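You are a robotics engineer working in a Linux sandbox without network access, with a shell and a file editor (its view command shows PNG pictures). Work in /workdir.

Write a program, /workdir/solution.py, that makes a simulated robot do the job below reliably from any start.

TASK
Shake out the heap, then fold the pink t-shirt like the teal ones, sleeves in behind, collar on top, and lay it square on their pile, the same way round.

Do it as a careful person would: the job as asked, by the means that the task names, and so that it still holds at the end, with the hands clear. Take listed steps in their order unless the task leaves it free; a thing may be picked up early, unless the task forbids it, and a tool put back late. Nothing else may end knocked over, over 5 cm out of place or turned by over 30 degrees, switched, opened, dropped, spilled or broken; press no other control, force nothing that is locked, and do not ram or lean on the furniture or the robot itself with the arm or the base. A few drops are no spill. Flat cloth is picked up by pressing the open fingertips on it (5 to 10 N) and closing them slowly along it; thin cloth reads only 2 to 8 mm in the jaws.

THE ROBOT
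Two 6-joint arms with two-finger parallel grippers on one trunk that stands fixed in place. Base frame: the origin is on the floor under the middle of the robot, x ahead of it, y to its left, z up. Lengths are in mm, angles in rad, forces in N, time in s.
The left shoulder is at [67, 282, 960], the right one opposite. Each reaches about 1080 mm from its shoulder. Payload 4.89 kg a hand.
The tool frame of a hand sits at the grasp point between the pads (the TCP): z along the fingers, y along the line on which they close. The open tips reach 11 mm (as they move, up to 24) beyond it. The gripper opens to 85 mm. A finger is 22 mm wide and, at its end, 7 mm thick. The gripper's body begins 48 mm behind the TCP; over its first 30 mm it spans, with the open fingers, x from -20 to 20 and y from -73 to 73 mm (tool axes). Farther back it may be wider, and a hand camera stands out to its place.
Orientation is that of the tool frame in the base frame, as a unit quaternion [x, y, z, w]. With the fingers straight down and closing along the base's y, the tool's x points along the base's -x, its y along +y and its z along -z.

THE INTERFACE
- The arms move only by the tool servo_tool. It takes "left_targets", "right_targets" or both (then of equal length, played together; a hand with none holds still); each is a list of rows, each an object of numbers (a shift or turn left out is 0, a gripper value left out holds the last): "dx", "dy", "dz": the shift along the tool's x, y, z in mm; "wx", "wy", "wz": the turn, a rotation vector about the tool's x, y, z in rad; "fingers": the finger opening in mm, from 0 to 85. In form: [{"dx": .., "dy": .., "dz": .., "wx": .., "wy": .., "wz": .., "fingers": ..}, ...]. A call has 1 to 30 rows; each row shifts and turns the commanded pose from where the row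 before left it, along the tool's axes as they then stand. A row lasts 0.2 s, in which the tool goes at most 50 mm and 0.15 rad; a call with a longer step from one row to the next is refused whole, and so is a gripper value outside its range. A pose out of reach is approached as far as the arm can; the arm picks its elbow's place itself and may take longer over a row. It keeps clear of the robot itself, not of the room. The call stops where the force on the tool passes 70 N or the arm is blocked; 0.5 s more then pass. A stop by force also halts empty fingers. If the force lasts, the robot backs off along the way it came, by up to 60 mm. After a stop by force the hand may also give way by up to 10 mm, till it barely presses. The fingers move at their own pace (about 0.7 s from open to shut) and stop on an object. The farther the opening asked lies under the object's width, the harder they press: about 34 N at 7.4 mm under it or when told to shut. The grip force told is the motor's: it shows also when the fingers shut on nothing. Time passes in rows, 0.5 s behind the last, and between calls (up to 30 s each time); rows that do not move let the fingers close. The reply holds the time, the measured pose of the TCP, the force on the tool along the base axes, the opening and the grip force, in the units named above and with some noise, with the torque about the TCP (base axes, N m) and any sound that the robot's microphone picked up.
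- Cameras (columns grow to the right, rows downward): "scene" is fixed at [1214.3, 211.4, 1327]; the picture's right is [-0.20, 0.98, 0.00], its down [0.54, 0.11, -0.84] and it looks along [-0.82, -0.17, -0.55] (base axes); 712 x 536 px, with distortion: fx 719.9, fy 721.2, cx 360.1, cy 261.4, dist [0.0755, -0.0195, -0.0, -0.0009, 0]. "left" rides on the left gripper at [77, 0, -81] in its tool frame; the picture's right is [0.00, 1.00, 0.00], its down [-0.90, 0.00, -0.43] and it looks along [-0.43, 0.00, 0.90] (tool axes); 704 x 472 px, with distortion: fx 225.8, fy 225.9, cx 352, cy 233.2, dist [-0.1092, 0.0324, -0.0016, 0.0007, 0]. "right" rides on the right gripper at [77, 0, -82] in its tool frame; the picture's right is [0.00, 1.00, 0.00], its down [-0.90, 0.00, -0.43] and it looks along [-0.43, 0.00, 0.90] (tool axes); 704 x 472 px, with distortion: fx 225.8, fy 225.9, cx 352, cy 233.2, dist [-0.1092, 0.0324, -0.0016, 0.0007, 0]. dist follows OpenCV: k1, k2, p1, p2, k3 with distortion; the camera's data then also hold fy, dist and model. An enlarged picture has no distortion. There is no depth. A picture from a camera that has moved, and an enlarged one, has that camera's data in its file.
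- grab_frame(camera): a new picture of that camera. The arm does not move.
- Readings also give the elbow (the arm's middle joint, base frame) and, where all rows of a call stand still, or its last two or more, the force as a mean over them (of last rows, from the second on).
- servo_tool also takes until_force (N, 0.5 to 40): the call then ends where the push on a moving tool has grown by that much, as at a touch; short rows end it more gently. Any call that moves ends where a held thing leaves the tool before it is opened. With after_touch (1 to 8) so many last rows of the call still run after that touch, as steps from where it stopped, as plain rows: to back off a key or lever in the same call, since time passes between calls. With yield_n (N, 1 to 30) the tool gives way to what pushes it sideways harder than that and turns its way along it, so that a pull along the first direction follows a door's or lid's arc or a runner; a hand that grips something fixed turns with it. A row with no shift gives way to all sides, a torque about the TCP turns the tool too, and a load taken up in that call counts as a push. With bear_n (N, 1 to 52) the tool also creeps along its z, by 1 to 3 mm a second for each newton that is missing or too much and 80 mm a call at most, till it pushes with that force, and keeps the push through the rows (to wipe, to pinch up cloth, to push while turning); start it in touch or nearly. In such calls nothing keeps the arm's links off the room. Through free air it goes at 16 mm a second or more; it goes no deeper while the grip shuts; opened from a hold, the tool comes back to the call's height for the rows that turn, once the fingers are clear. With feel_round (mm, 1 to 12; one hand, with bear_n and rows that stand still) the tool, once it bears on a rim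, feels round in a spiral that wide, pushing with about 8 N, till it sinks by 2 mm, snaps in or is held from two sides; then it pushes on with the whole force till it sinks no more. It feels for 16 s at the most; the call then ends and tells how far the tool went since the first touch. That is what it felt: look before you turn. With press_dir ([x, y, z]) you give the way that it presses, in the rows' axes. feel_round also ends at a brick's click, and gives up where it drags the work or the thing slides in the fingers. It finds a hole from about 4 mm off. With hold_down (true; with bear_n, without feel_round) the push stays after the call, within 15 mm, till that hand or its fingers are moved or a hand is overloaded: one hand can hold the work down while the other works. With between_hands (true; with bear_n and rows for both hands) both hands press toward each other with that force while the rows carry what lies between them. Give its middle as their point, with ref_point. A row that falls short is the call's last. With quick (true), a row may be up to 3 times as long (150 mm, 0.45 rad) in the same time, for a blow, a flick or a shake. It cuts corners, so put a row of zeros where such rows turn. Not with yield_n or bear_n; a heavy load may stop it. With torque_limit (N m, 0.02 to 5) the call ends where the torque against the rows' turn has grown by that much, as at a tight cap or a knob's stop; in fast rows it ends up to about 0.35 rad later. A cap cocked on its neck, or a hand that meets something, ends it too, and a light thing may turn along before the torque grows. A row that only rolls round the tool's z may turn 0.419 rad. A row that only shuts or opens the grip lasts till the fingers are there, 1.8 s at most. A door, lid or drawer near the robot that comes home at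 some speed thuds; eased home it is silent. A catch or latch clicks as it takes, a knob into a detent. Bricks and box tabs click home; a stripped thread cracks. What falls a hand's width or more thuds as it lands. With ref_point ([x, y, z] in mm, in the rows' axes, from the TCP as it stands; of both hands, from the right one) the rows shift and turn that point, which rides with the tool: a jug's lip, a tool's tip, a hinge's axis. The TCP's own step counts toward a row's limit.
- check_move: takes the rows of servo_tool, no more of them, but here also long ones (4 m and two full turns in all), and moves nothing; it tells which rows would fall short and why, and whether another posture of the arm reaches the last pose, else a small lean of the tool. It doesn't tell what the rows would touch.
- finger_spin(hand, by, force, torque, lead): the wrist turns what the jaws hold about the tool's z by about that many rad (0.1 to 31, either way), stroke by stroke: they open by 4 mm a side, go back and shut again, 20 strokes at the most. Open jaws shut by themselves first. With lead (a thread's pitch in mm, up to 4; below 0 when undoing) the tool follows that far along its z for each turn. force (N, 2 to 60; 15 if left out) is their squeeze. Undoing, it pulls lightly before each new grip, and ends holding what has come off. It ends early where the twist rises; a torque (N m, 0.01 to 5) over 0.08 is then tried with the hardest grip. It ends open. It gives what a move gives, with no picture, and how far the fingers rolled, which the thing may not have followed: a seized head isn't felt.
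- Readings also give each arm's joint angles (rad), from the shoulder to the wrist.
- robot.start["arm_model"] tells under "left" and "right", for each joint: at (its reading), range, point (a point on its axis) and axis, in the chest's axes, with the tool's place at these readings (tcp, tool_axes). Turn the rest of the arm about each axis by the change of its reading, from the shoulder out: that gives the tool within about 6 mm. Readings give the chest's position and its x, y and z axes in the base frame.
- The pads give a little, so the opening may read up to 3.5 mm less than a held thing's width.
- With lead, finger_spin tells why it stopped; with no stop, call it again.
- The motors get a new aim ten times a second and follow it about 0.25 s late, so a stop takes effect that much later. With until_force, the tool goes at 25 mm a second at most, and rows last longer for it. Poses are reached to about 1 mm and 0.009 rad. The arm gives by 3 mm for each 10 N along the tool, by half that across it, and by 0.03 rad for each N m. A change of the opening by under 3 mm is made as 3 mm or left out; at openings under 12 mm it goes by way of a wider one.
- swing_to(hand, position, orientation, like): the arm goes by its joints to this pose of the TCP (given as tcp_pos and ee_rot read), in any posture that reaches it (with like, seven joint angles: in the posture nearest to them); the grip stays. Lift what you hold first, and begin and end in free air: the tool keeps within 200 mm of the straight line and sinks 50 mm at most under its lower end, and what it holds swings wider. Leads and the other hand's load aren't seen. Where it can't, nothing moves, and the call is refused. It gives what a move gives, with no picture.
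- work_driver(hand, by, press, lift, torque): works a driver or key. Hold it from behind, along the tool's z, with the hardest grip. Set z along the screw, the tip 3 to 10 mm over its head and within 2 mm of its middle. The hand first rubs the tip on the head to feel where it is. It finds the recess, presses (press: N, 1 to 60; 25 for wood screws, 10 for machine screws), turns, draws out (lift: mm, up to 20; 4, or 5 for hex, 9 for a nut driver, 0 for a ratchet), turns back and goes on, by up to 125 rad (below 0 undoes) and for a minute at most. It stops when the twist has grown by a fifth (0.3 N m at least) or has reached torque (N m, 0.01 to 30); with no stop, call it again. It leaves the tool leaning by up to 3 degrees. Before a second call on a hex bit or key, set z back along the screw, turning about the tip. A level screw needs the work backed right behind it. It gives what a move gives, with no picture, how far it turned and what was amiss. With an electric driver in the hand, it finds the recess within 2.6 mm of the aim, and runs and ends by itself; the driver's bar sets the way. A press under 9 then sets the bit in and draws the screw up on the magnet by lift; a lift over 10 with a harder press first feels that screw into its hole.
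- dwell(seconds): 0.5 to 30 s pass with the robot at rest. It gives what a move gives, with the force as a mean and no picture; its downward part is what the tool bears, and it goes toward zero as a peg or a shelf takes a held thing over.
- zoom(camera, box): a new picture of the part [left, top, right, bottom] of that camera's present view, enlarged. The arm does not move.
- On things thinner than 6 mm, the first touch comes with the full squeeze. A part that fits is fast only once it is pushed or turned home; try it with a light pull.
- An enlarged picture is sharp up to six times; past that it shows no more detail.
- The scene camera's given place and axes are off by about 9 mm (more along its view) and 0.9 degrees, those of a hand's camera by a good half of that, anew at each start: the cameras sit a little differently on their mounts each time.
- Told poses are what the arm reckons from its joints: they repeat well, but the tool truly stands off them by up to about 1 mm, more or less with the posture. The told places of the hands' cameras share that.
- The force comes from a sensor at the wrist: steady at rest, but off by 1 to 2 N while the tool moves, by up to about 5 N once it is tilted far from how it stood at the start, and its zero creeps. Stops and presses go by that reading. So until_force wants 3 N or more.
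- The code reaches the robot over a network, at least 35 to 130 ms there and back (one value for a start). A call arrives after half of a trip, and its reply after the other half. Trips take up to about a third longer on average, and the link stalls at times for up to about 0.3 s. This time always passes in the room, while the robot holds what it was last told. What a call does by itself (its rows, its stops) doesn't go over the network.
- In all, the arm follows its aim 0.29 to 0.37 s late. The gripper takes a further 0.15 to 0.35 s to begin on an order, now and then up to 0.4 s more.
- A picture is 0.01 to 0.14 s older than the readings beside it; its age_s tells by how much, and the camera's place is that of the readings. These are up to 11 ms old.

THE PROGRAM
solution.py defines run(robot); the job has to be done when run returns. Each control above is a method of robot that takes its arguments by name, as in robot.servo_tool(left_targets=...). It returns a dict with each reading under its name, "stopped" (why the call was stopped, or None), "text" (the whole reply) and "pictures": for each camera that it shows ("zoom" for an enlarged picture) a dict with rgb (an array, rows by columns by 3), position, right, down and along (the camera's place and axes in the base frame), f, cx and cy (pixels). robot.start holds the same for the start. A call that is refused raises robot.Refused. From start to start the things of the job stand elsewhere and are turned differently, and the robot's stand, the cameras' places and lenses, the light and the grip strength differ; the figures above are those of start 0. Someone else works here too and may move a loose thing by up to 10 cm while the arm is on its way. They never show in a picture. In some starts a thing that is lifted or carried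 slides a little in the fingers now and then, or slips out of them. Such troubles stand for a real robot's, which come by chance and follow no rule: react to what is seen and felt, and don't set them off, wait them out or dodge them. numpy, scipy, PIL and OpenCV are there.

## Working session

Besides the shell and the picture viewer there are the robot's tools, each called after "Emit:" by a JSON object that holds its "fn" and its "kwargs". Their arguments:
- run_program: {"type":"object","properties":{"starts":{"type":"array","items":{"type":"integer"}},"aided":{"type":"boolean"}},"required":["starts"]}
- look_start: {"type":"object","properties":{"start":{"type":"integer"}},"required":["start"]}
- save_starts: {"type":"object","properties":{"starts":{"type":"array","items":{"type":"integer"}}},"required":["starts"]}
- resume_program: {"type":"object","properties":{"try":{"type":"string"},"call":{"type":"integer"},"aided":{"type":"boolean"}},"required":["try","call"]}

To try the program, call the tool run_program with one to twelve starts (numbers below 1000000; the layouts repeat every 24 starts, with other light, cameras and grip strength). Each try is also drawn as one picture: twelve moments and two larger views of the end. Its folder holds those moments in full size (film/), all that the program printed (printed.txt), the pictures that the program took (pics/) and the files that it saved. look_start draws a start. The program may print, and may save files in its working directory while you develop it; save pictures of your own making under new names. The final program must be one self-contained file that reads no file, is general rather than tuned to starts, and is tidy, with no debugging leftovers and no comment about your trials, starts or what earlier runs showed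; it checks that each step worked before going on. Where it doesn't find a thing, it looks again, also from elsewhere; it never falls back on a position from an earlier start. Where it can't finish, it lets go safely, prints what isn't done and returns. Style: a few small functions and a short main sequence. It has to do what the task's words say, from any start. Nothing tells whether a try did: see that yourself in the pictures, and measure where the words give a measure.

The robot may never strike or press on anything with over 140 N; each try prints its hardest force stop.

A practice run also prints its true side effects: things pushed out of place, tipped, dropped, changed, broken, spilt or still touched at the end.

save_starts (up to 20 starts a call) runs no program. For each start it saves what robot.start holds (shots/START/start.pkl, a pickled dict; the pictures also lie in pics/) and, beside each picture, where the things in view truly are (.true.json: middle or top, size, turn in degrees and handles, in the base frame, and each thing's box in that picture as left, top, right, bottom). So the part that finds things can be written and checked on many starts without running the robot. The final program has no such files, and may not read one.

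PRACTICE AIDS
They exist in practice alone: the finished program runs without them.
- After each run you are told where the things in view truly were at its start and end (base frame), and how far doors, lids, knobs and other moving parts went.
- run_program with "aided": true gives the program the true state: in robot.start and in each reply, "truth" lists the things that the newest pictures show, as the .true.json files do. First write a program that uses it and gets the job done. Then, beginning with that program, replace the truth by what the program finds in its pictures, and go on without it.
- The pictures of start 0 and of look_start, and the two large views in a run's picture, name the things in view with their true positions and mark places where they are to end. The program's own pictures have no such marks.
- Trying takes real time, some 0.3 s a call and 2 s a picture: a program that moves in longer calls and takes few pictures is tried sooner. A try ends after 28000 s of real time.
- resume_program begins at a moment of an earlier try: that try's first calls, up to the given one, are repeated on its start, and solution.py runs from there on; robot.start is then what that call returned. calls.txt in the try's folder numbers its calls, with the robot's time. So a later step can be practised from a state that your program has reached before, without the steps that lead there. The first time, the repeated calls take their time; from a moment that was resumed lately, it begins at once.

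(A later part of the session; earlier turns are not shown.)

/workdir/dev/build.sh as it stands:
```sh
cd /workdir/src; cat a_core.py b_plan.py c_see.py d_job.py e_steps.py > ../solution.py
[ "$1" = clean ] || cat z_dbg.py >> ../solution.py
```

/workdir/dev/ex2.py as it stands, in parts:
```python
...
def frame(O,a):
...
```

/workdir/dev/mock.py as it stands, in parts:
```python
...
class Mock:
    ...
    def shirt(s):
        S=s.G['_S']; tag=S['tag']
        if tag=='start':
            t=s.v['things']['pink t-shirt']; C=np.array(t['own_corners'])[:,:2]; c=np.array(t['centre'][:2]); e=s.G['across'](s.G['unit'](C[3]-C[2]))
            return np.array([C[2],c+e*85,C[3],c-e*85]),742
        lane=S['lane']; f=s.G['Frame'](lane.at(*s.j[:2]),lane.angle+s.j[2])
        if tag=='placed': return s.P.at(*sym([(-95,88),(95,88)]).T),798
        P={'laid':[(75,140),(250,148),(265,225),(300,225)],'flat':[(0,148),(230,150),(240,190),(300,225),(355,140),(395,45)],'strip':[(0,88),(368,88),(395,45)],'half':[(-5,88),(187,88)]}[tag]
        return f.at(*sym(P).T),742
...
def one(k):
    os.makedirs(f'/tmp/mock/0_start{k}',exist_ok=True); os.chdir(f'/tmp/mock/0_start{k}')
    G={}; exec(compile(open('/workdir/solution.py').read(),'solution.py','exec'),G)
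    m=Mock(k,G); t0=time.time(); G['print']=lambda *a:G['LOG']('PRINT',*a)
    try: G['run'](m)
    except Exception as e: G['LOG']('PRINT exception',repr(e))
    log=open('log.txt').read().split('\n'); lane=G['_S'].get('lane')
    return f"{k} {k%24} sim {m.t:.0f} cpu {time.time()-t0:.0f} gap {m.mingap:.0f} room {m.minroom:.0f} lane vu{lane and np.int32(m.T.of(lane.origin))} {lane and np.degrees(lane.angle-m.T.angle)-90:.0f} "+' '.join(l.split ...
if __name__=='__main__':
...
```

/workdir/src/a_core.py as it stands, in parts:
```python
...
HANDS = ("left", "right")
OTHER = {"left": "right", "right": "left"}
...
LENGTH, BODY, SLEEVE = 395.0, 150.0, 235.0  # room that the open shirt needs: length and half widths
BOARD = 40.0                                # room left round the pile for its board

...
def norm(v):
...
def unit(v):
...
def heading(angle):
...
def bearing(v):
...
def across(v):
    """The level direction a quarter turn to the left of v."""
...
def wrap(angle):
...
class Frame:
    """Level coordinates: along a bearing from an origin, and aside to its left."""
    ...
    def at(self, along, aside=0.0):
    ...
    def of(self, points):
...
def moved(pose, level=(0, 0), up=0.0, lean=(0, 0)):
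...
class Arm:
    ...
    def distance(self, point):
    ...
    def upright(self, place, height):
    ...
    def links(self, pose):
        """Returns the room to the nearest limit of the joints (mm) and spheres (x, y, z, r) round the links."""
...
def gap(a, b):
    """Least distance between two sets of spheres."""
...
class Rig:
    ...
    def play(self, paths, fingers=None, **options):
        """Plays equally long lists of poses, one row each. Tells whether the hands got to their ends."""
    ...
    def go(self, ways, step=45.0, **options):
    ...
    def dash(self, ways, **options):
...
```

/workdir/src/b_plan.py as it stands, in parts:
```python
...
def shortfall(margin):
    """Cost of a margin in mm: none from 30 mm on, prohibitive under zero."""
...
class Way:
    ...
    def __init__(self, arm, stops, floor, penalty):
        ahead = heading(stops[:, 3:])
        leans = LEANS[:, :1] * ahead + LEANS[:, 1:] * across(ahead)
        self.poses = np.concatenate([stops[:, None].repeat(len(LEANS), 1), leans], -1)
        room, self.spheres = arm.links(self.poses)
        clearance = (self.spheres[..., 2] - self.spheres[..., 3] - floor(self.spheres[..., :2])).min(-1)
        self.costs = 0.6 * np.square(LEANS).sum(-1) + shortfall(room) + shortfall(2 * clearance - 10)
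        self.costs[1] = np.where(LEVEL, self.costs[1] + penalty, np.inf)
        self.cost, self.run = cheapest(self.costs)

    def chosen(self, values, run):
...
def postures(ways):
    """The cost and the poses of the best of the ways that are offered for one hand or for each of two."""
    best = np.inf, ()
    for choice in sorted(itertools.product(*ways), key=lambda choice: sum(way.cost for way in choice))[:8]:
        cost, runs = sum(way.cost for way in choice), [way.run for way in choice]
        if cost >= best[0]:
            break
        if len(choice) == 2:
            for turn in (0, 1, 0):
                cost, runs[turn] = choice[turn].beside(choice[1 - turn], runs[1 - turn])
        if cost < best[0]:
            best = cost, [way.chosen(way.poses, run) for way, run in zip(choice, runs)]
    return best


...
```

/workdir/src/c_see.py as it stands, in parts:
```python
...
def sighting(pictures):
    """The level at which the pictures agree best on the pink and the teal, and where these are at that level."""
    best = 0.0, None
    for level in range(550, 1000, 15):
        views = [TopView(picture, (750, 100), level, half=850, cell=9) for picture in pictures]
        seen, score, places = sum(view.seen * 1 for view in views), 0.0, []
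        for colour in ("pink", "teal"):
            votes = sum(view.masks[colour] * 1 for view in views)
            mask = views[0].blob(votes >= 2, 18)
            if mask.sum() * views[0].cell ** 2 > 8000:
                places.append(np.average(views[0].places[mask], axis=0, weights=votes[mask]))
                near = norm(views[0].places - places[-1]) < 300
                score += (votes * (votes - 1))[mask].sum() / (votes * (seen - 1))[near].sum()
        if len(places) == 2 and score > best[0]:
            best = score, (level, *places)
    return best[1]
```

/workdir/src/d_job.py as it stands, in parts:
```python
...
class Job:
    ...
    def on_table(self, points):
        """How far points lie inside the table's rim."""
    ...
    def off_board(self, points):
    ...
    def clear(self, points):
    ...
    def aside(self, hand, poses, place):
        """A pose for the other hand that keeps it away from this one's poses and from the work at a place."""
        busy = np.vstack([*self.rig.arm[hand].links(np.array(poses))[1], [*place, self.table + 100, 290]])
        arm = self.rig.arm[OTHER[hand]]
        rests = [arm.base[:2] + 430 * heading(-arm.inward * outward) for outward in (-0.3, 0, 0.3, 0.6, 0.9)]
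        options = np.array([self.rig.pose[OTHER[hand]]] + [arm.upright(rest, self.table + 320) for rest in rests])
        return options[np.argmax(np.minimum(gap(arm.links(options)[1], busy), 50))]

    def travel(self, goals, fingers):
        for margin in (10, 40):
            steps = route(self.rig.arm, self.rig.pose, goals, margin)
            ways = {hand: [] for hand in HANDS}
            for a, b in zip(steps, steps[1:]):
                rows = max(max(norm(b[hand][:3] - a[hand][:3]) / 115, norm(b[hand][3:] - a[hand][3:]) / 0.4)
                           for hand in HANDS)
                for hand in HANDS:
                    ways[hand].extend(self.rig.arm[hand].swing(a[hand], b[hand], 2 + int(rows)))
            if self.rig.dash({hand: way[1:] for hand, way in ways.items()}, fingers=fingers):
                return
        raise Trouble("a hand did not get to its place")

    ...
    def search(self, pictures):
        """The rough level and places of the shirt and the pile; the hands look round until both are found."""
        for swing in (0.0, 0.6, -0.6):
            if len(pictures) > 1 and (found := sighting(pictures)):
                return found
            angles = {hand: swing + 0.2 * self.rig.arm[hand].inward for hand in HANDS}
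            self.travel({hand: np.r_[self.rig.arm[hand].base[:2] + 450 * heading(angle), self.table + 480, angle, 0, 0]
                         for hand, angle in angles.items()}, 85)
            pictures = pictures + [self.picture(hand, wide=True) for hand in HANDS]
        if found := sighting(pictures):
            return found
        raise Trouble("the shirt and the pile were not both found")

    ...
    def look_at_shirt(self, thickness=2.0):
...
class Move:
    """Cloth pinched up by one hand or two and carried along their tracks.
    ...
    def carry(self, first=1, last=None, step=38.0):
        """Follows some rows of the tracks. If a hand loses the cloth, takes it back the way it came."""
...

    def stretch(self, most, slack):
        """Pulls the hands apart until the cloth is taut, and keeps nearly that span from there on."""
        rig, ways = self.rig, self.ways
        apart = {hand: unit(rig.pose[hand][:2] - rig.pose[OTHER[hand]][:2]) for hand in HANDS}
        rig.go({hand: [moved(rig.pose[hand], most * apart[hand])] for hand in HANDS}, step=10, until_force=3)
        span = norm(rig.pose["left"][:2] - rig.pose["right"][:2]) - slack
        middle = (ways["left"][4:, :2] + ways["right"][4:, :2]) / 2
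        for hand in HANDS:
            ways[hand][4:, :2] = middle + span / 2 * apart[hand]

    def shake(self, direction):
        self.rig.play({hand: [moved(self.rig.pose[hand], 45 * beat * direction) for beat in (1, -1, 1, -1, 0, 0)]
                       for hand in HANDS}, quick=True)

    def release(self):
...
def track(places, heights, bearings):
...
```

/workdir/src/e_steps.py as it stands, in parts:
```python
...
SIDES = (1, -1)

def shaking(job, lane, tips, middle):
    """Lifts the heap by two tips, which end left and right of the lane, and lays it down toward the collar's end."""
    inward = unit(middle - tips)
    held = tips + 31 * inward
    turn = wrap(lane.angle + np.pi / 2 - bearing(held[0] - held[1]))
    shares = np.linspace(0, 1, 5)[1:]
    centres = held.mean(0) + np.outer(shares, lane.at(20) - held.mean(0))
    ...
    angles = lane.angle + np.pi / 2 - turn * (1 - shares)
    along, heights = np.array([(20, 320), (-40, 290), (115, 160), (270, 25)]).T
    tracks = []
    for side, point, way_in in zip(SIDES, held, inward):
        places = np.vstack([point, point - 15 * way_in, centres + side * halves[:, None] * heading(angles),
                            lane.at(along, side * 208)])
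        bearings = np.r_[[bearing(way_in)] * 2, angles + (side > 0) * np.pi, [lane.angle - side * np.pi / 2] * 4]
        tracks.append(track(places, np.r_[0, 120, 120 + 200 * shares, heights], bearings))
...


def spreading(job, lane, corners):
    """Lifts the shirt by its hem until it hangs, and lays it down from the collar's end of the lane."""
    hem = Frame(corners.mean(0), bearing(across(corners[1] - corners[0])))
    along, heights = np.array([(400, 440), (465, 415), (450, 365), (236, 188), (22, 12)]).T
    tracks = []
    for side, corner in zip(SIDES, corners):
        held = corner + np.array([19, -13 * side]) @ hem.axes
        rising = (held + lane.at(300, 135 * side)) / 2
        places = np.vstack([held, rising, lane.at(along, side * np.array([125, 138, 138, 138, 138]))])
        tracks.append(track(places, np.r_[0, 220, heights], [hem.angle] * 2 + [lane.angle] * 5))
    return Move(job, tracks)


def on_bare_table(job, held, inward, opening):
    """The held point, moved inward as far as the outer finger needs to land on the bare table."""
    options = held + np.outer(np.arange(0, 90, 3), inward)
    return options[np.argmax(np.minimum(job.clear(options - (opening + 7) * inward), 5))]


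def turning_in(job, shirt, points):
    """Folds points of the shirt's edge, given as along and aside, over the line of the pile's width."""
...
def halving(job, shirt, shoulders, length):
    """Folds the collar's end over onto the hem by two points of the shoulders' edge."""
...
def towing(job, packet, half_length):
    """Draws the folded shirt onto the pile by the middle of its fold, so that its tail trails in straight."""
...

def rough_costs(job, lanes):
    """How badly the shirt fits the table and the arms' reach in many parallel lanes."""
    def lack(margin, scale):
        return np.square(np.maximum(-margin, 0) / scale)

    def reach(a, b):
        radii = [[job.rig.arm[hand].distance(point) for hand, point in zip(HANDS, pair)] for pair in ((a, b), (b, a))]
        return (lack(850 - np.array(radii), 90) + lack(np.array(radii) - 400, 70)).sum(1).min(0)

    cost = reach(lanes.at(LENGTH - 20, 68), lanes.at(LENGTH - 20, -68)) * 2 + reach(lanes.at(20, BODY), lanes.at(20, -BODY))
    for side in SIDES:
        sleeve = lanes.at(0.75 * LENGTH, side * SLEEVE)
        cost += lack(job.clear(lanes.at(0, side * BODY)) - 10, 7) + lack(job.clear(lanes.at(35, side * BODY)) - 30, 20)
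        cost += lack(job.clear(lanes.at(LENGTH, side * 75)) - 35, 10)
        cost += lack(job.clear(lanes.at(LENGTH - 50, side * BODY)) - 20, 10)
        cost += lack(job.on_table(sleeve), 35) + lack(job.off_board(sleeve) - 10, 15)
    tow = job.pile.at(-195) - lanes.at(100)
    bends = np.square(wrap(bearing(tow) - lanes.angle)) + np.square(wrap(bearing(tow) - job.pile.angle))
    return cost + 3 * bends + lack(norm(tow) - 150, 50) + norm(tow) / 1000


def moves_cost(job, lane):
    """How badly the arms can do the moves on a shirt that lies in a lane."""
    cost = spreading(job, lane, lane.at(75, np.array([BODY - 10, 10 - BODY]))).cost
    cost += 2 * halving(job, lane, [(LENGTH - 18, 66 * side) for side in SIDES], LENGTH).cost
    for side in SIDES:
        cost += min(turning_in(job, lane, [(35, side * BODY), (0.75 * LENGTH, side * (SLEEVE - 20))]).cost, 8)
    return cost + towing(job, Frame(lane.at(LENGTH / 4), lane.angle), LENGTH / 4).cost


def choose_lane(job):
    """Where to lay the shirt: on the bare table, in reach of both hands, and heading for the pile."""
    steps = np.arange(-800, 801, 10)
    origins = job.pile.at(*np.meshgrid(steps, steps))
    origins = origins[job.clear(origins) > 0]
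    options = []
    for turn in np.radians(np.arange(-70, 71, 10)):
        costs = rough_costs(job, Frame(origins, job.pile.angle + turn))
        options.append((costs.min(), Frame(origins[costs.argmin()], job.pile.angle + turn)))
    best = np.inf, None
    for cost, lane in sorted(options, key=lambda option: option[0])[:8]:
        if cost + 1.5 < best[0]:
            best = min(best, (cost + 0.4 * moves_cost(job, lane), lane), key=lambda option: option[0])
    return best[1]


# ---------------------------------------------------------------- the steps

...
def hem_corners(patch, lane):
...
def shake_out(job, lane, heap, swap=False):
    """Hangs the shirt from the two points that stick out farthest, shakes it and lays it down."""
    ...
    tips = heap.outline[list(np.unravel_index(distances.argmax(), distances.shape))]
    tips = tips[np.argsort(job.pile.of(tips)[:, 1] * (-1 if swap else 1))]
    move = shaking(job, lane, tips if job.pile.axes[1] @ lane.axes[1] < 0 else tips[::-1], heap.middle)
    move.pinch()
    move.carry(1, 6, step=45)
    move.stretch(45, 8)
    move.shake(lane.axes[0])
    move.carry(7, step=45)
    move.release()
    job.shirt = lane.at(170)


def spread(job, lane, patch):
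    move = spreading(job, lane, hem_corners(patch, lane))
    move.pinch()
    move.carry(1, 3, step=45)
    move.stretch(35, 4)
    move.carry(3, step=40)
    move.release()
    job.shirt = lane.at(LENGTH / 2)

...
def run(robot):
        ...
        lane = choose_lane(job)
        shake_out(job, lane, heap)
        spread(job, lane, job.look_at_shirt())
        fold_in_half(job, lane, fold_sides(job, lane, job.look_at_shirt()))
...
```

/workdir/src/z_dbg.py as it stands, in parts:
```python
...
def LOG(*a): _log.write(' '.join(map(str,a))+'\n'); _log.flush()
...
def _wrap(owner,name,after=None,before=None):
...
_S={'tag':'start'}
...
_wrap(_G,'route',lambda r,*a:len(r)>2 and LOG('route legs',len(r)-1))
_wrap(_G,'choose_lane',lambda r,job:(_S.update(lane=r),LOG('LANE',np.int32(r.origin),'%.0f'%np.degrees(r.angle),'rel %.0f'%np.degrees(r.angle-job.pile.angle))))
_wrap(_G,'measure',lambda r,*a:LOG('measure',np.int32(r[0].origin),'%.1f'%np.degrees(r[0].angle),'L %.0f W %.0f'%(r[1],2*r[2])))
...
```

```bash
cd /workdir; export OMP_NUM_THREADS=1; python3 dev/mock.py $(seq 0 23); for k in $(seq 0 23); do grep -H -B3 -A1 -m1 VIOL /tmp/mock/0_start$k/log.txt | cut -c17-190; done
```

```text
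0 0 sim 122 cpu 19 gap 29 room -18 lane vu[444  69] 27 3.1rl 2.4rl 1.3lr 0.6l 0.0l 1.3rl 0.0l 
1 1 sim 23 cpu 6 gap 99 room 17 lane vu[183  15] -2 210.0rl TROUBLE in pinch : the cloth is out of reach TROUBLE in shake_out : the cloth is out of reach PRINT Not done: the cloth is out of reach
2 2 sim 114 cpu 14 gap 21 room 13 lane vu[ 48 181] -76 3.2lr 4.5lr 0.1lr 2.2lr 3.9lr 0.1r 
3 3 sim 119 cpu 23 gap 16 room -8 lane vu[187  18] 3 4.6rl 4.7rl 1.6rl 0.0l 0.0l 4.6rl 0.0l 
4 4 sim 109 cpu 10 gap 21 room 3 lane vu[244  19] 4 2.4rl 1.4rl 0.0rl 0.5rl 1.0rl 0.0l 
5 5 sim 111 cpu 18 gap 25 room -4 lane vu[224  14] 3 3.0rl 2.6rl 0.0rl 2.1rl 1.1rl 0.0l 
6 6 sim 111 cpu 14 gap 23 room 13 lane vu[275  19] 2 2.2lr 1.3lr 0.0rl 0.4rl 1.6rl 0.0l 
7 7 sim 121 cpu 19 gap -3 room 3 lane vu[534 151] 66 0.6rl 0.2rl 0.2rl 0.0l 0.0l 0.4rl 0.2l 
8 8 sim 92 cpu 22 gap 6 room -5 lane vu[285   3] 2 1.4rl 6.0rl 4.0rl 0.0l 0.0l 111.6rl TROUBLE in pinch : the cloth is out of reach TROUBLE in fold_in_half : the cloth is out of reach PRINT Not done: the cloth is out of reach
9 9 sim 111 cpu 13 gap -13 room -9 lane vu[255  17] 4 6.7lr 1.2lr 0.0rl 0.8rl 1.6lr 0.0r 
10 10 sim 122 cpu 10 gap 30 room 13 lane vu[495 151] 73 2.8rl 2.6rl 0.7rl 0.9l 0.0l 0.7rl 0.0l 
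11 11 sim 120 cpu 12 gap 25 room 0 lane vu[507 163] 73 0.9rl 0.2rl 0.6rl 0.0l 0.0l 0.5rl 0.0l 
12 2 zoom {'camera': 'left', 'box': [150, 0, 550, 290]}
TROUBLE in calibrate : nothing teal is in view
TROUBLE in explore : nothing teal is in view
3 t 2.6 dt0 rows 1 l:[731.77, 552.09, 1034.5] F[0, 0, np.float64(0.0)] w40.0 g0.1 r:[589.9, -400.6, 1027.2] F[0, 0, np.float64(0.0)] w40.0 g0.0  
4 t 3.5 dt0 rows 1 l:[731.77, 552.09, 1034.5] F[0, 0, np.float64(0.0)] w40.0 g0.1 r:[589.9, -400.6, 1027.2] F[0, 0, np.float64(0.0)] w40.0 g0.0  
PRINT Not done: nothing teal is in view
END

13 13 sim 109 cpu 18 gap 15 room -11 lane vu[210  15] 2 3.2rl 2.5rl 0.0rl 1.6rl 1.2rl 0.0l 
14 14 sim 25 cpu 16 gap 99 room 40 lane vu[446  70] 31 336.5rl TROUBLE in pinch : the cloth is out of reach TROUBLE in shake_out : the cloth is out of reach PRINT Not done: the cloth is out of reach
15 15 sim 121 cpu 10 gap -27 room 2 lane vu[252  10] 2 13.3lr 2.8lr 0.0rl 0.0r 1.2r 2.0lr 0.0r 
16 16 sim 113 cpu 11 gap 7 room 23 lane vu[231  11] 0 1.4lr 0.7lr 0.0rl 0.3rl 1.0rl 0.0l 
17 17 sim 113 cpu 21 gap 20 room -5 lane vu[527 152] 73 3.9lr 2.5lr 0.0rl 0.0rl 0.7rl 0.0l 
18 18 sim 21 cpu 13 gap 99 room 17 lane vu[410 127] 57 216.3rl TROUBLE in pinch : the cloth is out of reach TROUBLE in shake_out : the cloth is out of reach PRINT Not done: the cloth is out of reach
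19 19 sim 110 cpu 11 gap 20 room 9 lane vu[257   9] 4 1.6rl 1.3rl 0.0rl 0.0rl 1.0rl 0.0l 
20 20 sim 111 cpu 13 gap 19 room -16 lane vu[280  17] 2 0.8rl 0.5rl 0.0rl 0.0rl 1.4rl 0.0l 
21 21 sim 114 cpu 12 gap 1 room -12 lane vu[270  20] 6 9.0lr 2.9lr 0.0rl 2.3rl 2.3lr 0.0r 
22 22 sim 124 cpu 15 gap 28 room 15 lane vu[429 139] 61 2.2rl 0.6rl 1.3lr 0.2l 0.2l 0.7rl 0.0l 
23 23 sim 121 cpu 19 gap 16 room 1 lane vu[340   8] 1 5.9lr 3.1lr 0.0rl 0.0r 2.5r 2.8lr 0.0r 
t0/log.txt-27 t 33.7 dt0 rows 15 l:[1014.91, 359.55, 1080.21] F[0, 0, np.float64(0.0)] w3 g0.0 r:[900.17, 0.54, 1080.23] F[0, 0, np.float64(0.0)] w3 g0.0  
t0/log.txt-28 t 35.2 dt0 rows 5 l:[1020.47, 376.67, 1080.21] F[0, 0, np.float64(0.0)] w3 g0.0 r:[894.61, -16.58, 1080.23] F[0, 0, np.float64(0.0)] w3 g0.0 force 
t0/log.txt-span 406
t0/log.txt:VIOLATION gap 285 room -18 26
t0/log.txt-VIOLATION gap 285 room -18 26
t9/log.txt-27 t 33.5 dt0 rows 13 l:[458.28, -427.19, 1080.22] F[0, 0, np.float64(0.0)] w3 g0.0 r:[823.87, -409.97, 1084.02] F[0, 0, np.float64(0.0)] w3 g0.1  
t9/log.txt-28 t 35.0 dt0 rows 5 l:[440.32, -428.45, 1080.22] F[0, 0, np.float64(0.0)] w3 g0.0 r:[841.83, -408.71, 1084.02] F[0, 0, np.float64(0.0)] w3 g0.1 force 
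t9/log.txt-span 406
t9/log.txt:VIOLATION gap -13 room -9 46
t9/log.txt-VIOLATION gap -13 room -9 46
t13/log.txt-30 t 32.4 dt0 rows 11 l:[923.16, -87.42, 1077.06] F[0, 0, np.float64(0.0)] w3 g0.1 r:[568.91, -108.58, 1084.52] F[0, 0, np.float64(0.0)] w3 g0.2  
t13/log.txt-31 t 33.9 dt0 rows 5 l:[941.14, -86.8, 1077.06] F[0, 0, np.float64(0.0)] w3 g0.1 r:[550.93, -109.2, 1084.52] F[0, 0, np.float64(0.0)] w3 g0.2 force 
t13/log.txt-span 406
t13/log.txt:VIOLATION gap 113 room -11 230
t13/log.txt-VIOLATION gap 113 room -11 230
t15/log.txt-25 t 29.1 dt0 rows 1 l:[712.96, -358.97, 754.4] F[0, 0, np.float64(7.0)] w45.0 g0.1 r:[803.81, -254.82, 757.24] F[0, 0, np.float64(7.0)] w45.0 g0.0  
t15/log.txt-26 t 30.4 dt0 rows 3 l:[712.96, -357.25, 756.08] F[0, 0, np.float64(7.0)] w3 g0.1 r:[804.75, -253.86, 759.22] F[0, 0, np.float64(7.0)] w3 g0.0  
t15/log.txt-27 t 34.3 dt0 rows 16 l:[541.73, -421.74, 1077.08] F[0, 0, np.float64(0.0)] w3 g0.1 r:[911.07, -426.01, 1084.01] F[0, 0, np.float64(0.0)] w3 g0.0  
t15/log.txt:VIOLATION gap -9 room 63 15
t15/log.txt-28 t 35.8 dt0 rows 5 l:[523.75, -422.36, 1077.08] F[0, 0, np.float64(0.0)] w3 g0.1 r:[929.05, -425.39, 1084.01] F[0, 0, np.float64(0.0)] w3 g0.0 force 
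t20/log.txt-30 t 35.0 dt0 rows 13 l:[745.04, -99.08, 1084.01] F[0, 0, np.float64(0.0)] w3 g0.1 r:[379.55, -114.27, 1084.53] F[0, 0, np.float64(0.0)] w3 g0.1  
t20/log.txt-31 t 36.5 dt0 rows 5 l:[763.02, -98.46, 1084.01] F[0, 0, np.float64(0.0)] w3 g0.1 r:[361.57, -114.89, 1084.53] F[0, 0, np.float64(0.0)] w3 g0.1 force 
t20/log.txt-span 406
t20/log.txt:VIOLATION gap 138 room -16 106
t20/log.txt-VIOLATION gap 138 room -16 106
t21/log.txt-27 t 33.9 dt0 rows 12 l:[557.45, -411.0, 1080.23] F[0, 0, np.float64(0.0)] w3 g0.1 r:[921.36, -386.02, 1082.57] F[0, 0, np.float64(0.0)] w3 g0.0  
t21/log.txt-28 t 35.4 dt0 rows 5 l:[539.55, -412.88, 1080.23] F[0, 0, np.float64(0.0)] w3 g0.1 r:[939.26, -384.14, 1082.57] F[0, 0, np.float64(0.0)] w3 g0.0 force 
t21/log.txt-span 406
t21/log.txt:VIOLATION gap 1 room -12 53
t21/log.txt-VIOLATION gap 1 room -12 53
```

```bash
cd /workdir; grep -h span runs/009_*/log.txt runs/008_*/log.txt | awk '{printf "%d ", $2}'; echo; cd src; python3 - <<'E'
import re
def sub(f,a,b,n=1):
    s=open(f).read(); assert s.count(a)>=1,(f,a); open(f,'w').write(s.replace(a,b))
sub('a_core.py','BOARD = 40.0 ','BOARD = 36.0 ')
sub('d_job.py','''        for swing in (0.0, 0.6, -0.6):
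            if len(pictures) > 1 and (found := sighting(pictures)):
                return found
''','''        for swing in (0.0, 0.6, -0.6):
''')
sub('d_job.py','''        if found := sighting(pictures):
            return found
        raise''','''            if found := sighting(pictures):
                return found
        raise''')
sub('c_see.py','best = 0.0, None','best = 0.6, None')
# check between the stops
sub('b_plan.py','''        if cost < best[0]:
            best = cost, [way.chosen(way.poses, run) for way, run in zip(choice, runs)]
''','''        poses = [way.chosen(way.poses, run) for way, run in zip(choice, runs)]
        rooms, spheres = zip(*(way.arm.links(np.linspace(own[:-1], own[1:], 5)) for way, own in zip(choice, poses)))
        cost += shortfall(8 + min(np.min(rooms), gap(*spheres).min() if len(choice) == 2 else np.inf))
        if cost < best[0]:
            best = cost, poses
''')
sub('b_plan.py','''        self.poses = np.concatenate([stops[:, None]''','''        self.arm, self.poses = arm, np.concatenate([stops[:, None]''')
sub('d_job.py','''    def stretch(self, most, slack):
        """Pulls the hands apart until the cloth is taut, and keeps nearly that span from there on."""
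        rig, ways = self.rig, self.ways
        apart = {hand: unit(rig.pose[hand][:2] - rig.pose[OTHER[hand]][:2]) for hand in HANDS}
        rig.go({hand: [moved(rig.pose[hand], most * apart[hand])] for hand in HANDS}, step=10, until_force=3)
        span = norm(rig.pose["left"][:2] - rig.pose["right"][:2]) - slack
        middle = (ways["left"][4:, :2] + ways["right"][4:, :2]) / 2
        for hand in HANDS:
            ways[hand][4:, :2] = middle + span / 2 * apart[hand]

    def shake(self, direction):
        self.rig.play({hand: [moved(self.rig.pose[hand], 45 * beat * direction) for beat in (1, -1, 1, -1, 0, 0)]
                       for hand in HANDS}, quick=True)
''','''    def stretch(self, row, slack):
        """Pulls the hands apart toward a row of the tracks until the cloth is taut, and keeps nearly that span."""
        poses, ways = self.rig.pose, {hand: way[2 + row:] for hand, way in self.ways.items()}
        self.rig.go({hand: way[:1] for hand, way in ways.items()}, step=10, until_force=3)
        apart = ways["left"][0, :2] - ways["right"][0, :2]
        middle = (ways["left"][:, :2] + ways["right"][:, :2]) / 2
        half = (norm(poses["left"][:2] - poses["right"][:2]) - slack) / 2 * unit(apart)
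        ways["left"][:, :2], ways["right"][:, :2] = middle + half, middle - half

    def shake(self, row):
        """Swings the hands to and fro between a row of the tracks and the next."""
        self.rig.dash({hand: way[2 + row + np.array([0, 1, 0, 1, 1])] for hand, way in self.ways.items()})
''')
sub('e_steps.py','''    along, heights = np.array([(20, 320), (-40, 290), (115, 160), (270, 25)]).T
''','''    along, heights = np.array([(20, 320), (65, 320), (-25, 310), (115, 160), (270, 25)]).T
''')
sub('e_steps.py','lane.at(along, side * 208)','lane.at(along, side * np.array([222, 212, 212, 212, 212]))')
sub('e_steps.py','[lane.angle - side * np.pi / 2] * 4','[lane.angle - side * np.pi / 2] * 5')
sub('e_steps.py','''    move.stretch(45, 8)
    move.shake(lane.axes[0])
    move.carry(7, step=45)''','''    move.stretch(6, 8)
    move.shake(7)
    move.carry(9, step=45)''')
s=open('e_steps.py').read()
a=s.index('def spreading'); b=s.index('def on_bare_table')
s=s[:a]+'''def spreading(job, lane, corners):
    """Lifts the shirt by its hem until it hangs, and lays it down from the collar's end of the lane."""
    hem = Frame(corners.mean(0), bearing(across(corners[1] - corners[0])))
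    frames = between(hem, Frame(lane.at(400), lane.angle), (0.3, 0.65))
    along, aside, heights = np.array([(400, 125, 440), (400, 155, 440), (465, 140, 415), (450, 140, 365),
                                      (236, 140, 188), (22, 140, 12)]).T
    tracks = []
    for side, corner in zip(SIDES, corners):
        held = corner + np.array([19, -13 * side]) @ hem.axes
        places = np.vstack([held, *(frame.at(0, 125 * side) for frame in frames), lane.at(along, side * aside)])
        bearings = [frame.angle for frame in (hem, *frames)] + [lane.angle] * 6
        tracks.append(track(places, np.r_[0, 170, 330, heights], bearings))
    return Move(job, tracks)


'''+s[b:]
a=s.index('def shaking'); b=s.index('def spreading')
s=s[:a]+'''def between(start, end, shares):
    return [Frame(start.origin + share * (end.origin - start.origin),
                  start.angle + share * wrap(end.angle - start.angle)) for share in shares]


def shaking(job, lane, tips, middle):
    """Lifts the heap by two tips, which end left and right of the lane, and lays it down toward the collar's end."""
    inward = unit(middle - tips)
    held = tips + 31 * inward
    start = Frame(held.mean(0), bearing(across(held[1] - held[0])))
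    frames = between(start, Frame(lane.at(20), lane.angle), (0.25, 0.5, 0.75, 1))
    halves = np.linspace(norm(held[0] - held[1]) / 2 + 15, 185, 5)[1:]
    along, aside, heights = np.array([(20, 222, 320), (65, 212, 320), (-25, 212, 310), (115, 212, 160), (270, 212, 25)]).T
    tracks = []
    for side, point, way_in in zip(SIDES, held, inward):
        places = np.vstack([point, point - 15 * way_in, *(frame.at(0, side * half) for frame, half in zip(frames, halves)),
                            lane.at(along, side * aside)])
        bearings = np.array([frame.angle for frame in frames] + [lane.angle] * 5) - side * np.pi / 2
        tracks.append(track(places, np.r_[0, 120, 190, 250, 300, 320, heights], np.r_[[bearing(way_in)] * 2, bearings]))
    return Move(job, tracks, 45, crosswise=True, twists=(0, 0.5, -0.5))


'''+s[b:]
s=s.replace('''    move.carry(1, 3, step=45)
    move.stretch(35, 4)
    move.carry(3, step=40)''','''    move.carry(1, 4, step=45)
    move.stretch(4, 4)
    move.carry(5, step=40)''')
a=s.index('def rough_costs'); b=s.index('# ---------------------------------------------------------------- the steps')
s=s[:a]+'''def lack(margin, scale):
    return np.square(np.minimum(margin, 0) / scale)


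def strain(job, lanes, along, aside):
    """Rough cost of having the two hands on either side of lanes."""
    radii = np.array([[job.rig.arm[hand].distance(lanes.at(along, side * aside)) for hand, side in zip(HANDS, sides)]
                      for sides in (SIDES, SIDES[::-1])])
    return (lack(850 - radii, 100) + lack(990 - radii, 15) + lack(radii - 400, 70)).sum(1).min(0)


def best_lane(job, angles, rough, exact):
    """The best lane: for each bearing the best place by a rough cost, and among these by the cost of the moves."""
    steps = np.arange(-800, 801, 10)
    origins = job.pile.at(*np.meshgrid(steps, steps))
    origins = origins[job.clear(origins) > -60]
    options = []
    for angle in angles:
        costs = rough(Frame(origins, angle))
        options.append((costs.min(), Frame(origins[costs.argmin()], angle)))
    best = np.inf, None
    for cost, lane in sorted(options, key=lambda option: option[0]):
        if cost + 1 < best[0]:
            best = min(best, (cost + 0.4 * exact(lane), lane), key=lambda option: option[0])
    return best[1]


def folding_lane(job):
    """Where to fold the shirt: on the bare table, in reach of both hands, and heading for the pile."""
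    def rough(lanes):
        cost = 2 * strain(job, lanes, LENGTH - 20, 68) + strain(job, lanes, 22, 140)
        for side in SIDES:
            sleeve = lanes.at(0.75 * LENGTH, side * SLEEVE)
            cost += lack(job.clear(lanes.at(0, side * BODY)) + 5, 10)
            cost += lack(job.clear(lanes.at(45, side * BODY)) - 30, 15)
            cost += lack(job.clear(lanes.at(LENGTH - 50, side * BODY)) - 20, 15)
            cost += lack(job.clear(lanes.at(LENGTH, side * 75)) - 25, 12)
            cost += lack(job.on_table(sleeve) + 10, 40) + lack(job.off_board(sleeve) - 10, 15)
        tow = job.pile.at(-195) - lanes.at(100)
        bends = np.square(wrap(bearing(tow) - lanes.angle)) + np.square(wrap(bearing(tow) - job.pile.angle))
        return cost + 6 * bends + lack(norm(tow) - 150, 50) + norm(tow) / 1000

    def exact(lane):
        cost = spreading(job, lane, lane.at(75, np.array([140, -140]))).cost
        cost += 2 * halving(job, lane, [(LENGTH - 18, 66 * side) for side in SIDES], LENGTH).cost
        for side in SIDES:
            cost += min(turning_in(job, lane, [(35, side * BODY), (0.75 * LENGTH, side * (SLEEVE - 20))]).cost, 8)
        return cost + towing(job, Frame(lane.at(LENGTH / 4), lane.angle), LENGTH / 4).cost

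    return best_lane(job, job.pile.angle + np.radians(np.arange(-70, 71, 10)), rough, exact)


def shaking_lane(job, lane, tips, middle):
    """Where to shake the shirt out and lay it down, so that it can be taken on by its hem."""
    def rough(lanes):
        cost = strain(job, lanes, 0, 215) + strain(job, lanes, 270, 215) + strain(job, lanes, 75, 140)
        for side in SIDES:
            sleeve = lanes.at(280, side * SLEEVE)
            cost += lack(job.clear(lanes.at(30, side * 140)) - 20, 12) + lack(job.clear(lanes.at(300, side * BODY)), 15)
            cost += lack(job.on_table(sleeve) + 20, 40) + lack(job.off_board(sleeve) - 10, 15)
        return cost + wrap(lanes.angle - lane.angle) ** 2 + norm(lanes.origin - lane.origin) / 500

    def exact(first):
        return shaking(job, first, tips, middle).cost + spreading(job, lane, first.at(75, np.array([140, -140]))).cost

    return best_lane(job, lane.angle + np.radians(np.arange(-90, 91, 15)), rough, exact)


'''+s[b:]
s=s.replace('''    tips = tips[np.argsort(job.pile.of(tips)[:, 1] * (-1 if swap else 1))]
    move = shaking(job, lane, tips if job.pile.axes[1] @ lane.axes[1] < 0 else tips[::-1], heap.middle)
''','''    tips = tips[np.argsort(job.pile.of(tips)[:, 1] * (1 if swap else -1))]
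    first = shaking_lane(job, lane, tips, heap.middle)
    move = shaking(job, first, tips, heap.middle)
''').replace('''    job.shirt = lane.at(170)
''','''    job.shirt = first.at(170)
    return first
''').replace('def spread(job, lane, patch):\n    move = spreading(job, lane, hem_corners(patch, lane))','def spread(job, lane, corners):\n    move = spreading(job, lane, corners)')
s=s.replace('choose_lane(job)','folding_lane(job)').replace('''        shake_out(job, lane, heap)
        spread(job, lane, job.look_at_shirt())''','''        first = shake_out(job, lane, heap)
        spread(job, lane, hem_corners(job.look_at_shirt(), first))''')
open('e_steps.py','w').write(s)
sub('z_dbg.py',"_wrap(_G,'choose_lane',","_wrap(_G,'shaking_lane',lambda r,job,*a:(_S.update(first=r),LOG('FIRST',np.int32(r.origin),'rel %.0f'%np.degrees(r.angle-job.pile.angle))))\n_wrap(_G,'folding_lane',")
sub('../dev/mock.py',"lane=S['lane']; f=","lane=S['first' if tag=='laid' else 'lane']; f=")
sub('../dev/mock.py',"""-90:.0f} "+""","""-90:.0f} first {np.int32(m.T.of(G['_S']['first'].origin))} {np.degrees(G['_S']['first'].angle-m.T.angle)-90:.0f} "+""")
E
cd ..; sh dev/build.sh; export OMP_NUM_THREADS=1; python3 dev/mock.py $(seq 0 23); for k in $(seq 0 23); do grep -H -B1 -A1 -m1 VIOL /tmp/mock/0_start$k/log.txt | cut -c17-190; done
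```

```text
419 289 416 277 414 269 386 285 422 278 422 276 396 413 295 423 290 413 288 434 284 413 294 435 271 413 292 448 279 414 320 452 272 414 285 460 304 414 278 451 274 
0 0 sim 123 cpu 22 gap 35 room 20 lane vu[290   7] 7 first [308 156] 22 0.2rl 0.5rl 0.2rl 0.9l 0.0l 0.4rl 0.0l 
1 1 sim 108 cpu 19 gap 27 room 6 lane vu[213  13] 8 first [318 170] 83 2.0rl 3.7rl 0.0rl 6.3rl 2.4rl 0.0l 
2 2 sim 120 cpu 22 gap 21 room 26 lane vu[179  -2] -6 first [144  41] -21 3.7lr 2.0lr 0.0rl 0.0r 1.2r 1.7lr 0.1r 
3 3 sim 122 cpu 26 gap 26 room 4 lane vu[276  53] 23 first [168   7] -7 4.8rl 3.0rl 3.8lr 0.0l 0.0l 3.6rl 0.0l 
4 4 sim 110 cpu 18 gap 20 room 15 lane vu[234   8] 4 first [158 103] -11 1.5rl 1.1rl 0.0rl 0.4rl 1.0rl 0.0l 
5 5 sim 110 cpu 18 gap 25 room 20 lane vu[214   4] 3 first [152  41] -12 2.6rl 2.2rl 0.0rl 1.6rl 1.1rl 0.0l 
6 6 sim 111 cpu 15 gap 12 room 32 lane vu[175  15] -8 first [153  55] -23 1.6lr 0.7rl 0.0rl 0.1rl 1.1lr 0.0l 
7 7 sim 115 cpu 25 gap -9 room -3 lane vu[183   5] -4 first [193   4] -4 1.0rl 3.4rl 1.6rl 0.0rl 4.3rl 0.2l 
8 8 sim 117 cpu 18 gap 26 room 16 lane vu[195  -5] 2 first [224   0] 2 1.0rl 3.2rl 0.5rl 0.0l 0.0l 1.5rl 0.0l 
9 9 sim 115 cpu 22 gap 22 room 17 lane vu[184  22] -6 first [193  42] -21 5.2lr 0.6lr 0.0rl 1.3rl 2.0rl 0.0l 
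10 10 sim 109 cpu 15 gap 22 room 18 lane vu[223  -2] 3 first [149  73] -12 1.6rl 1.2rl 0.0rl 0.3rl 1.4rl 0.0l 
11 11 sim 122 cpu 25 gap 30 room 23 lane vu[458 130] 63 first [458 130] 63 0.6rl 0.5rl 0.2rl 0.0l 0.0l 0.6rl 0.0l 
12 12 sim 112 cpu 17 gap 24 room 18 lane vu[182   4] -5 first [182   4] -5 1.1lr 2.0lr 0.0rl 1.5rl 1.0lr 0.0l 
13 13 sim 108 cpu 23 gap 15 room 18 lane vu[209   5] 2 first [148  75] -13 2.7rl 2.5rl 0.0rl 1.6rl 1.1rl 0.0l 
14 14 sim 109 cpu 16 gap 22 room 10 lane vu[227 -12] 1 first [147  25] -14 2.6rl 2.7rl 0.0rl 2.5rl 2.0rl 0.0l 
15 15 sim 114 cpu 31 gap 1 room 2 lane vu[200  -1] 2 first [129  68] -28 10.9lr 1.4lr 0.0rl 2.3rl 2.0lr 0.0r 
16 16 sim 113 cpu 19 gap 26 room 23 lane vu[207  -4] 0 first [193  28] -15 1.1lr 0.7lr 0.0rl 0.1rl 1.0rl 0.0l 
17 17 sim 116 cpu 18 gap 11 room 16 lane vu[306   0] 3 first [306   0] 3 0.6lr 0.7lr 0.0rl 3.9lr 0.8lr 0.0l 
18 18 sim 117 cpu 26 gap 23 room 6 lane vu[235  26] 17 first [321 141] 77 2.6rl 4.3rl 0.1rl 1.9l 1.2l 2.9rl 0.0l 
19 19 sim 110 cpu 18 gap 24 room 32 lane vu[176   8] -6 first [186   7] -6 1.5rl 1.7rl 0.0rl 0.0rl 1.1rl 0.0l 
20 20 sim 111 cpu 15 gap 21 room 27 lane vu[230   5] 2 first [230   5] 2 0.5rl 0.2rl 0.0rl 0.0rl 0.9rl 0.0l 
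21 21 sim 117 cpu 27 gap 22 room 3 lane vu[191  12] -4 first [148  38] -19 7.4lr 1.2lr 0.0rl 2.9rl 3.7rl 0.0r 
22 22 sim 122 cpu 24 gap 33 room 9 lane vu[383 105] 51 first [343 172] 81 1.0rl 0.7rl 0.2rl 0.2l 0.0l 0.6rl 0.0l 
23 23 sim 112 cpu 19 gap 23 room 18 lane vu[231  -2] 1 first [174  27] -14 3.8lr 1.0lr 0.0rl 1.5rl 2.0lr 0.0r 
t7/log.txt-18 grab_frame {'camera': 'left'}
t7/log.txt:VIOLATION gap -9 room 139 58
t7/log.txt-19 t 22.1 dt0 rows 6 l:[470.89, 292.93, 1084.52] F[0, 0, np.float64(0.0)] w70.0 g0.0 r:[303.0, 220.1, 1199.54] F[0, 0, np.float64(0.0)] w70.0 g0.1  
```

```bash
cd /workdir/src; cat > ../dev/ed.py <<'E'
def sub(f,a,b):
    f='/workdir/src/'+f; s=open(f).read(); assert s.count(a)==1,(f,s.count(a),a); open(f,'w').write(s.replace(a,b))
def cut(f,a,b,new):
    f='/workdir/src/'+f; s=open(f).read(); i=s.index(a); j=s.index(b,i) if b else len(s); open(f,'w').write(s[:i]+new+s[j:])
E
python3 - <<'E'
exec(open('/workdir/dev/ed.py').read())
cut('d_job.py','        busy = np.vstack([*self.rig','    def travel','''        busy = np.vstack(self.rig.arm[hand].links(np.array(poses))[1])
        work = np.array([[*place, self.table + 100, 290]])
        arm = self.rig.arm[OTHER[hand]]
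        rests = [arm.base[:2] + 430 * heading(-arm.inward * outward) for outward in (-0.3, 0, 0.3, 0.6, 0.9)]
        options = np.array([self.rig.pose[OTHER[hand]]] + [arm.upright(rest, self.table + 320) for rest in rests])
        spheres = arm.links(options)[1]
        return options[np.argmax(4 * np.minimum(gap(spheres, busy), 50) + np.minimum(gap(spheres[:, 11:], work), 50))]

''')
E
cd ..; sh dev/build.sh; export OMP_NUM_THREADS=1; python3 dev/mock.py 7 11
```

```text
7 7 sim 115 cpu 19 gap 2 room -3 lane vu[183   5] -4 first [193   4] -4 1.0rl 3.4rl 1.6rl 0.0rl 4.3rl 0.2l 
11 11 sim 122 cpu 18 gap 30 room 23 lane vu[458 130] 63 first [458 130] 63 0.6rl 0.5rl 0.2rl 0.0l 0.0l 0.6rl 0.0l 
```

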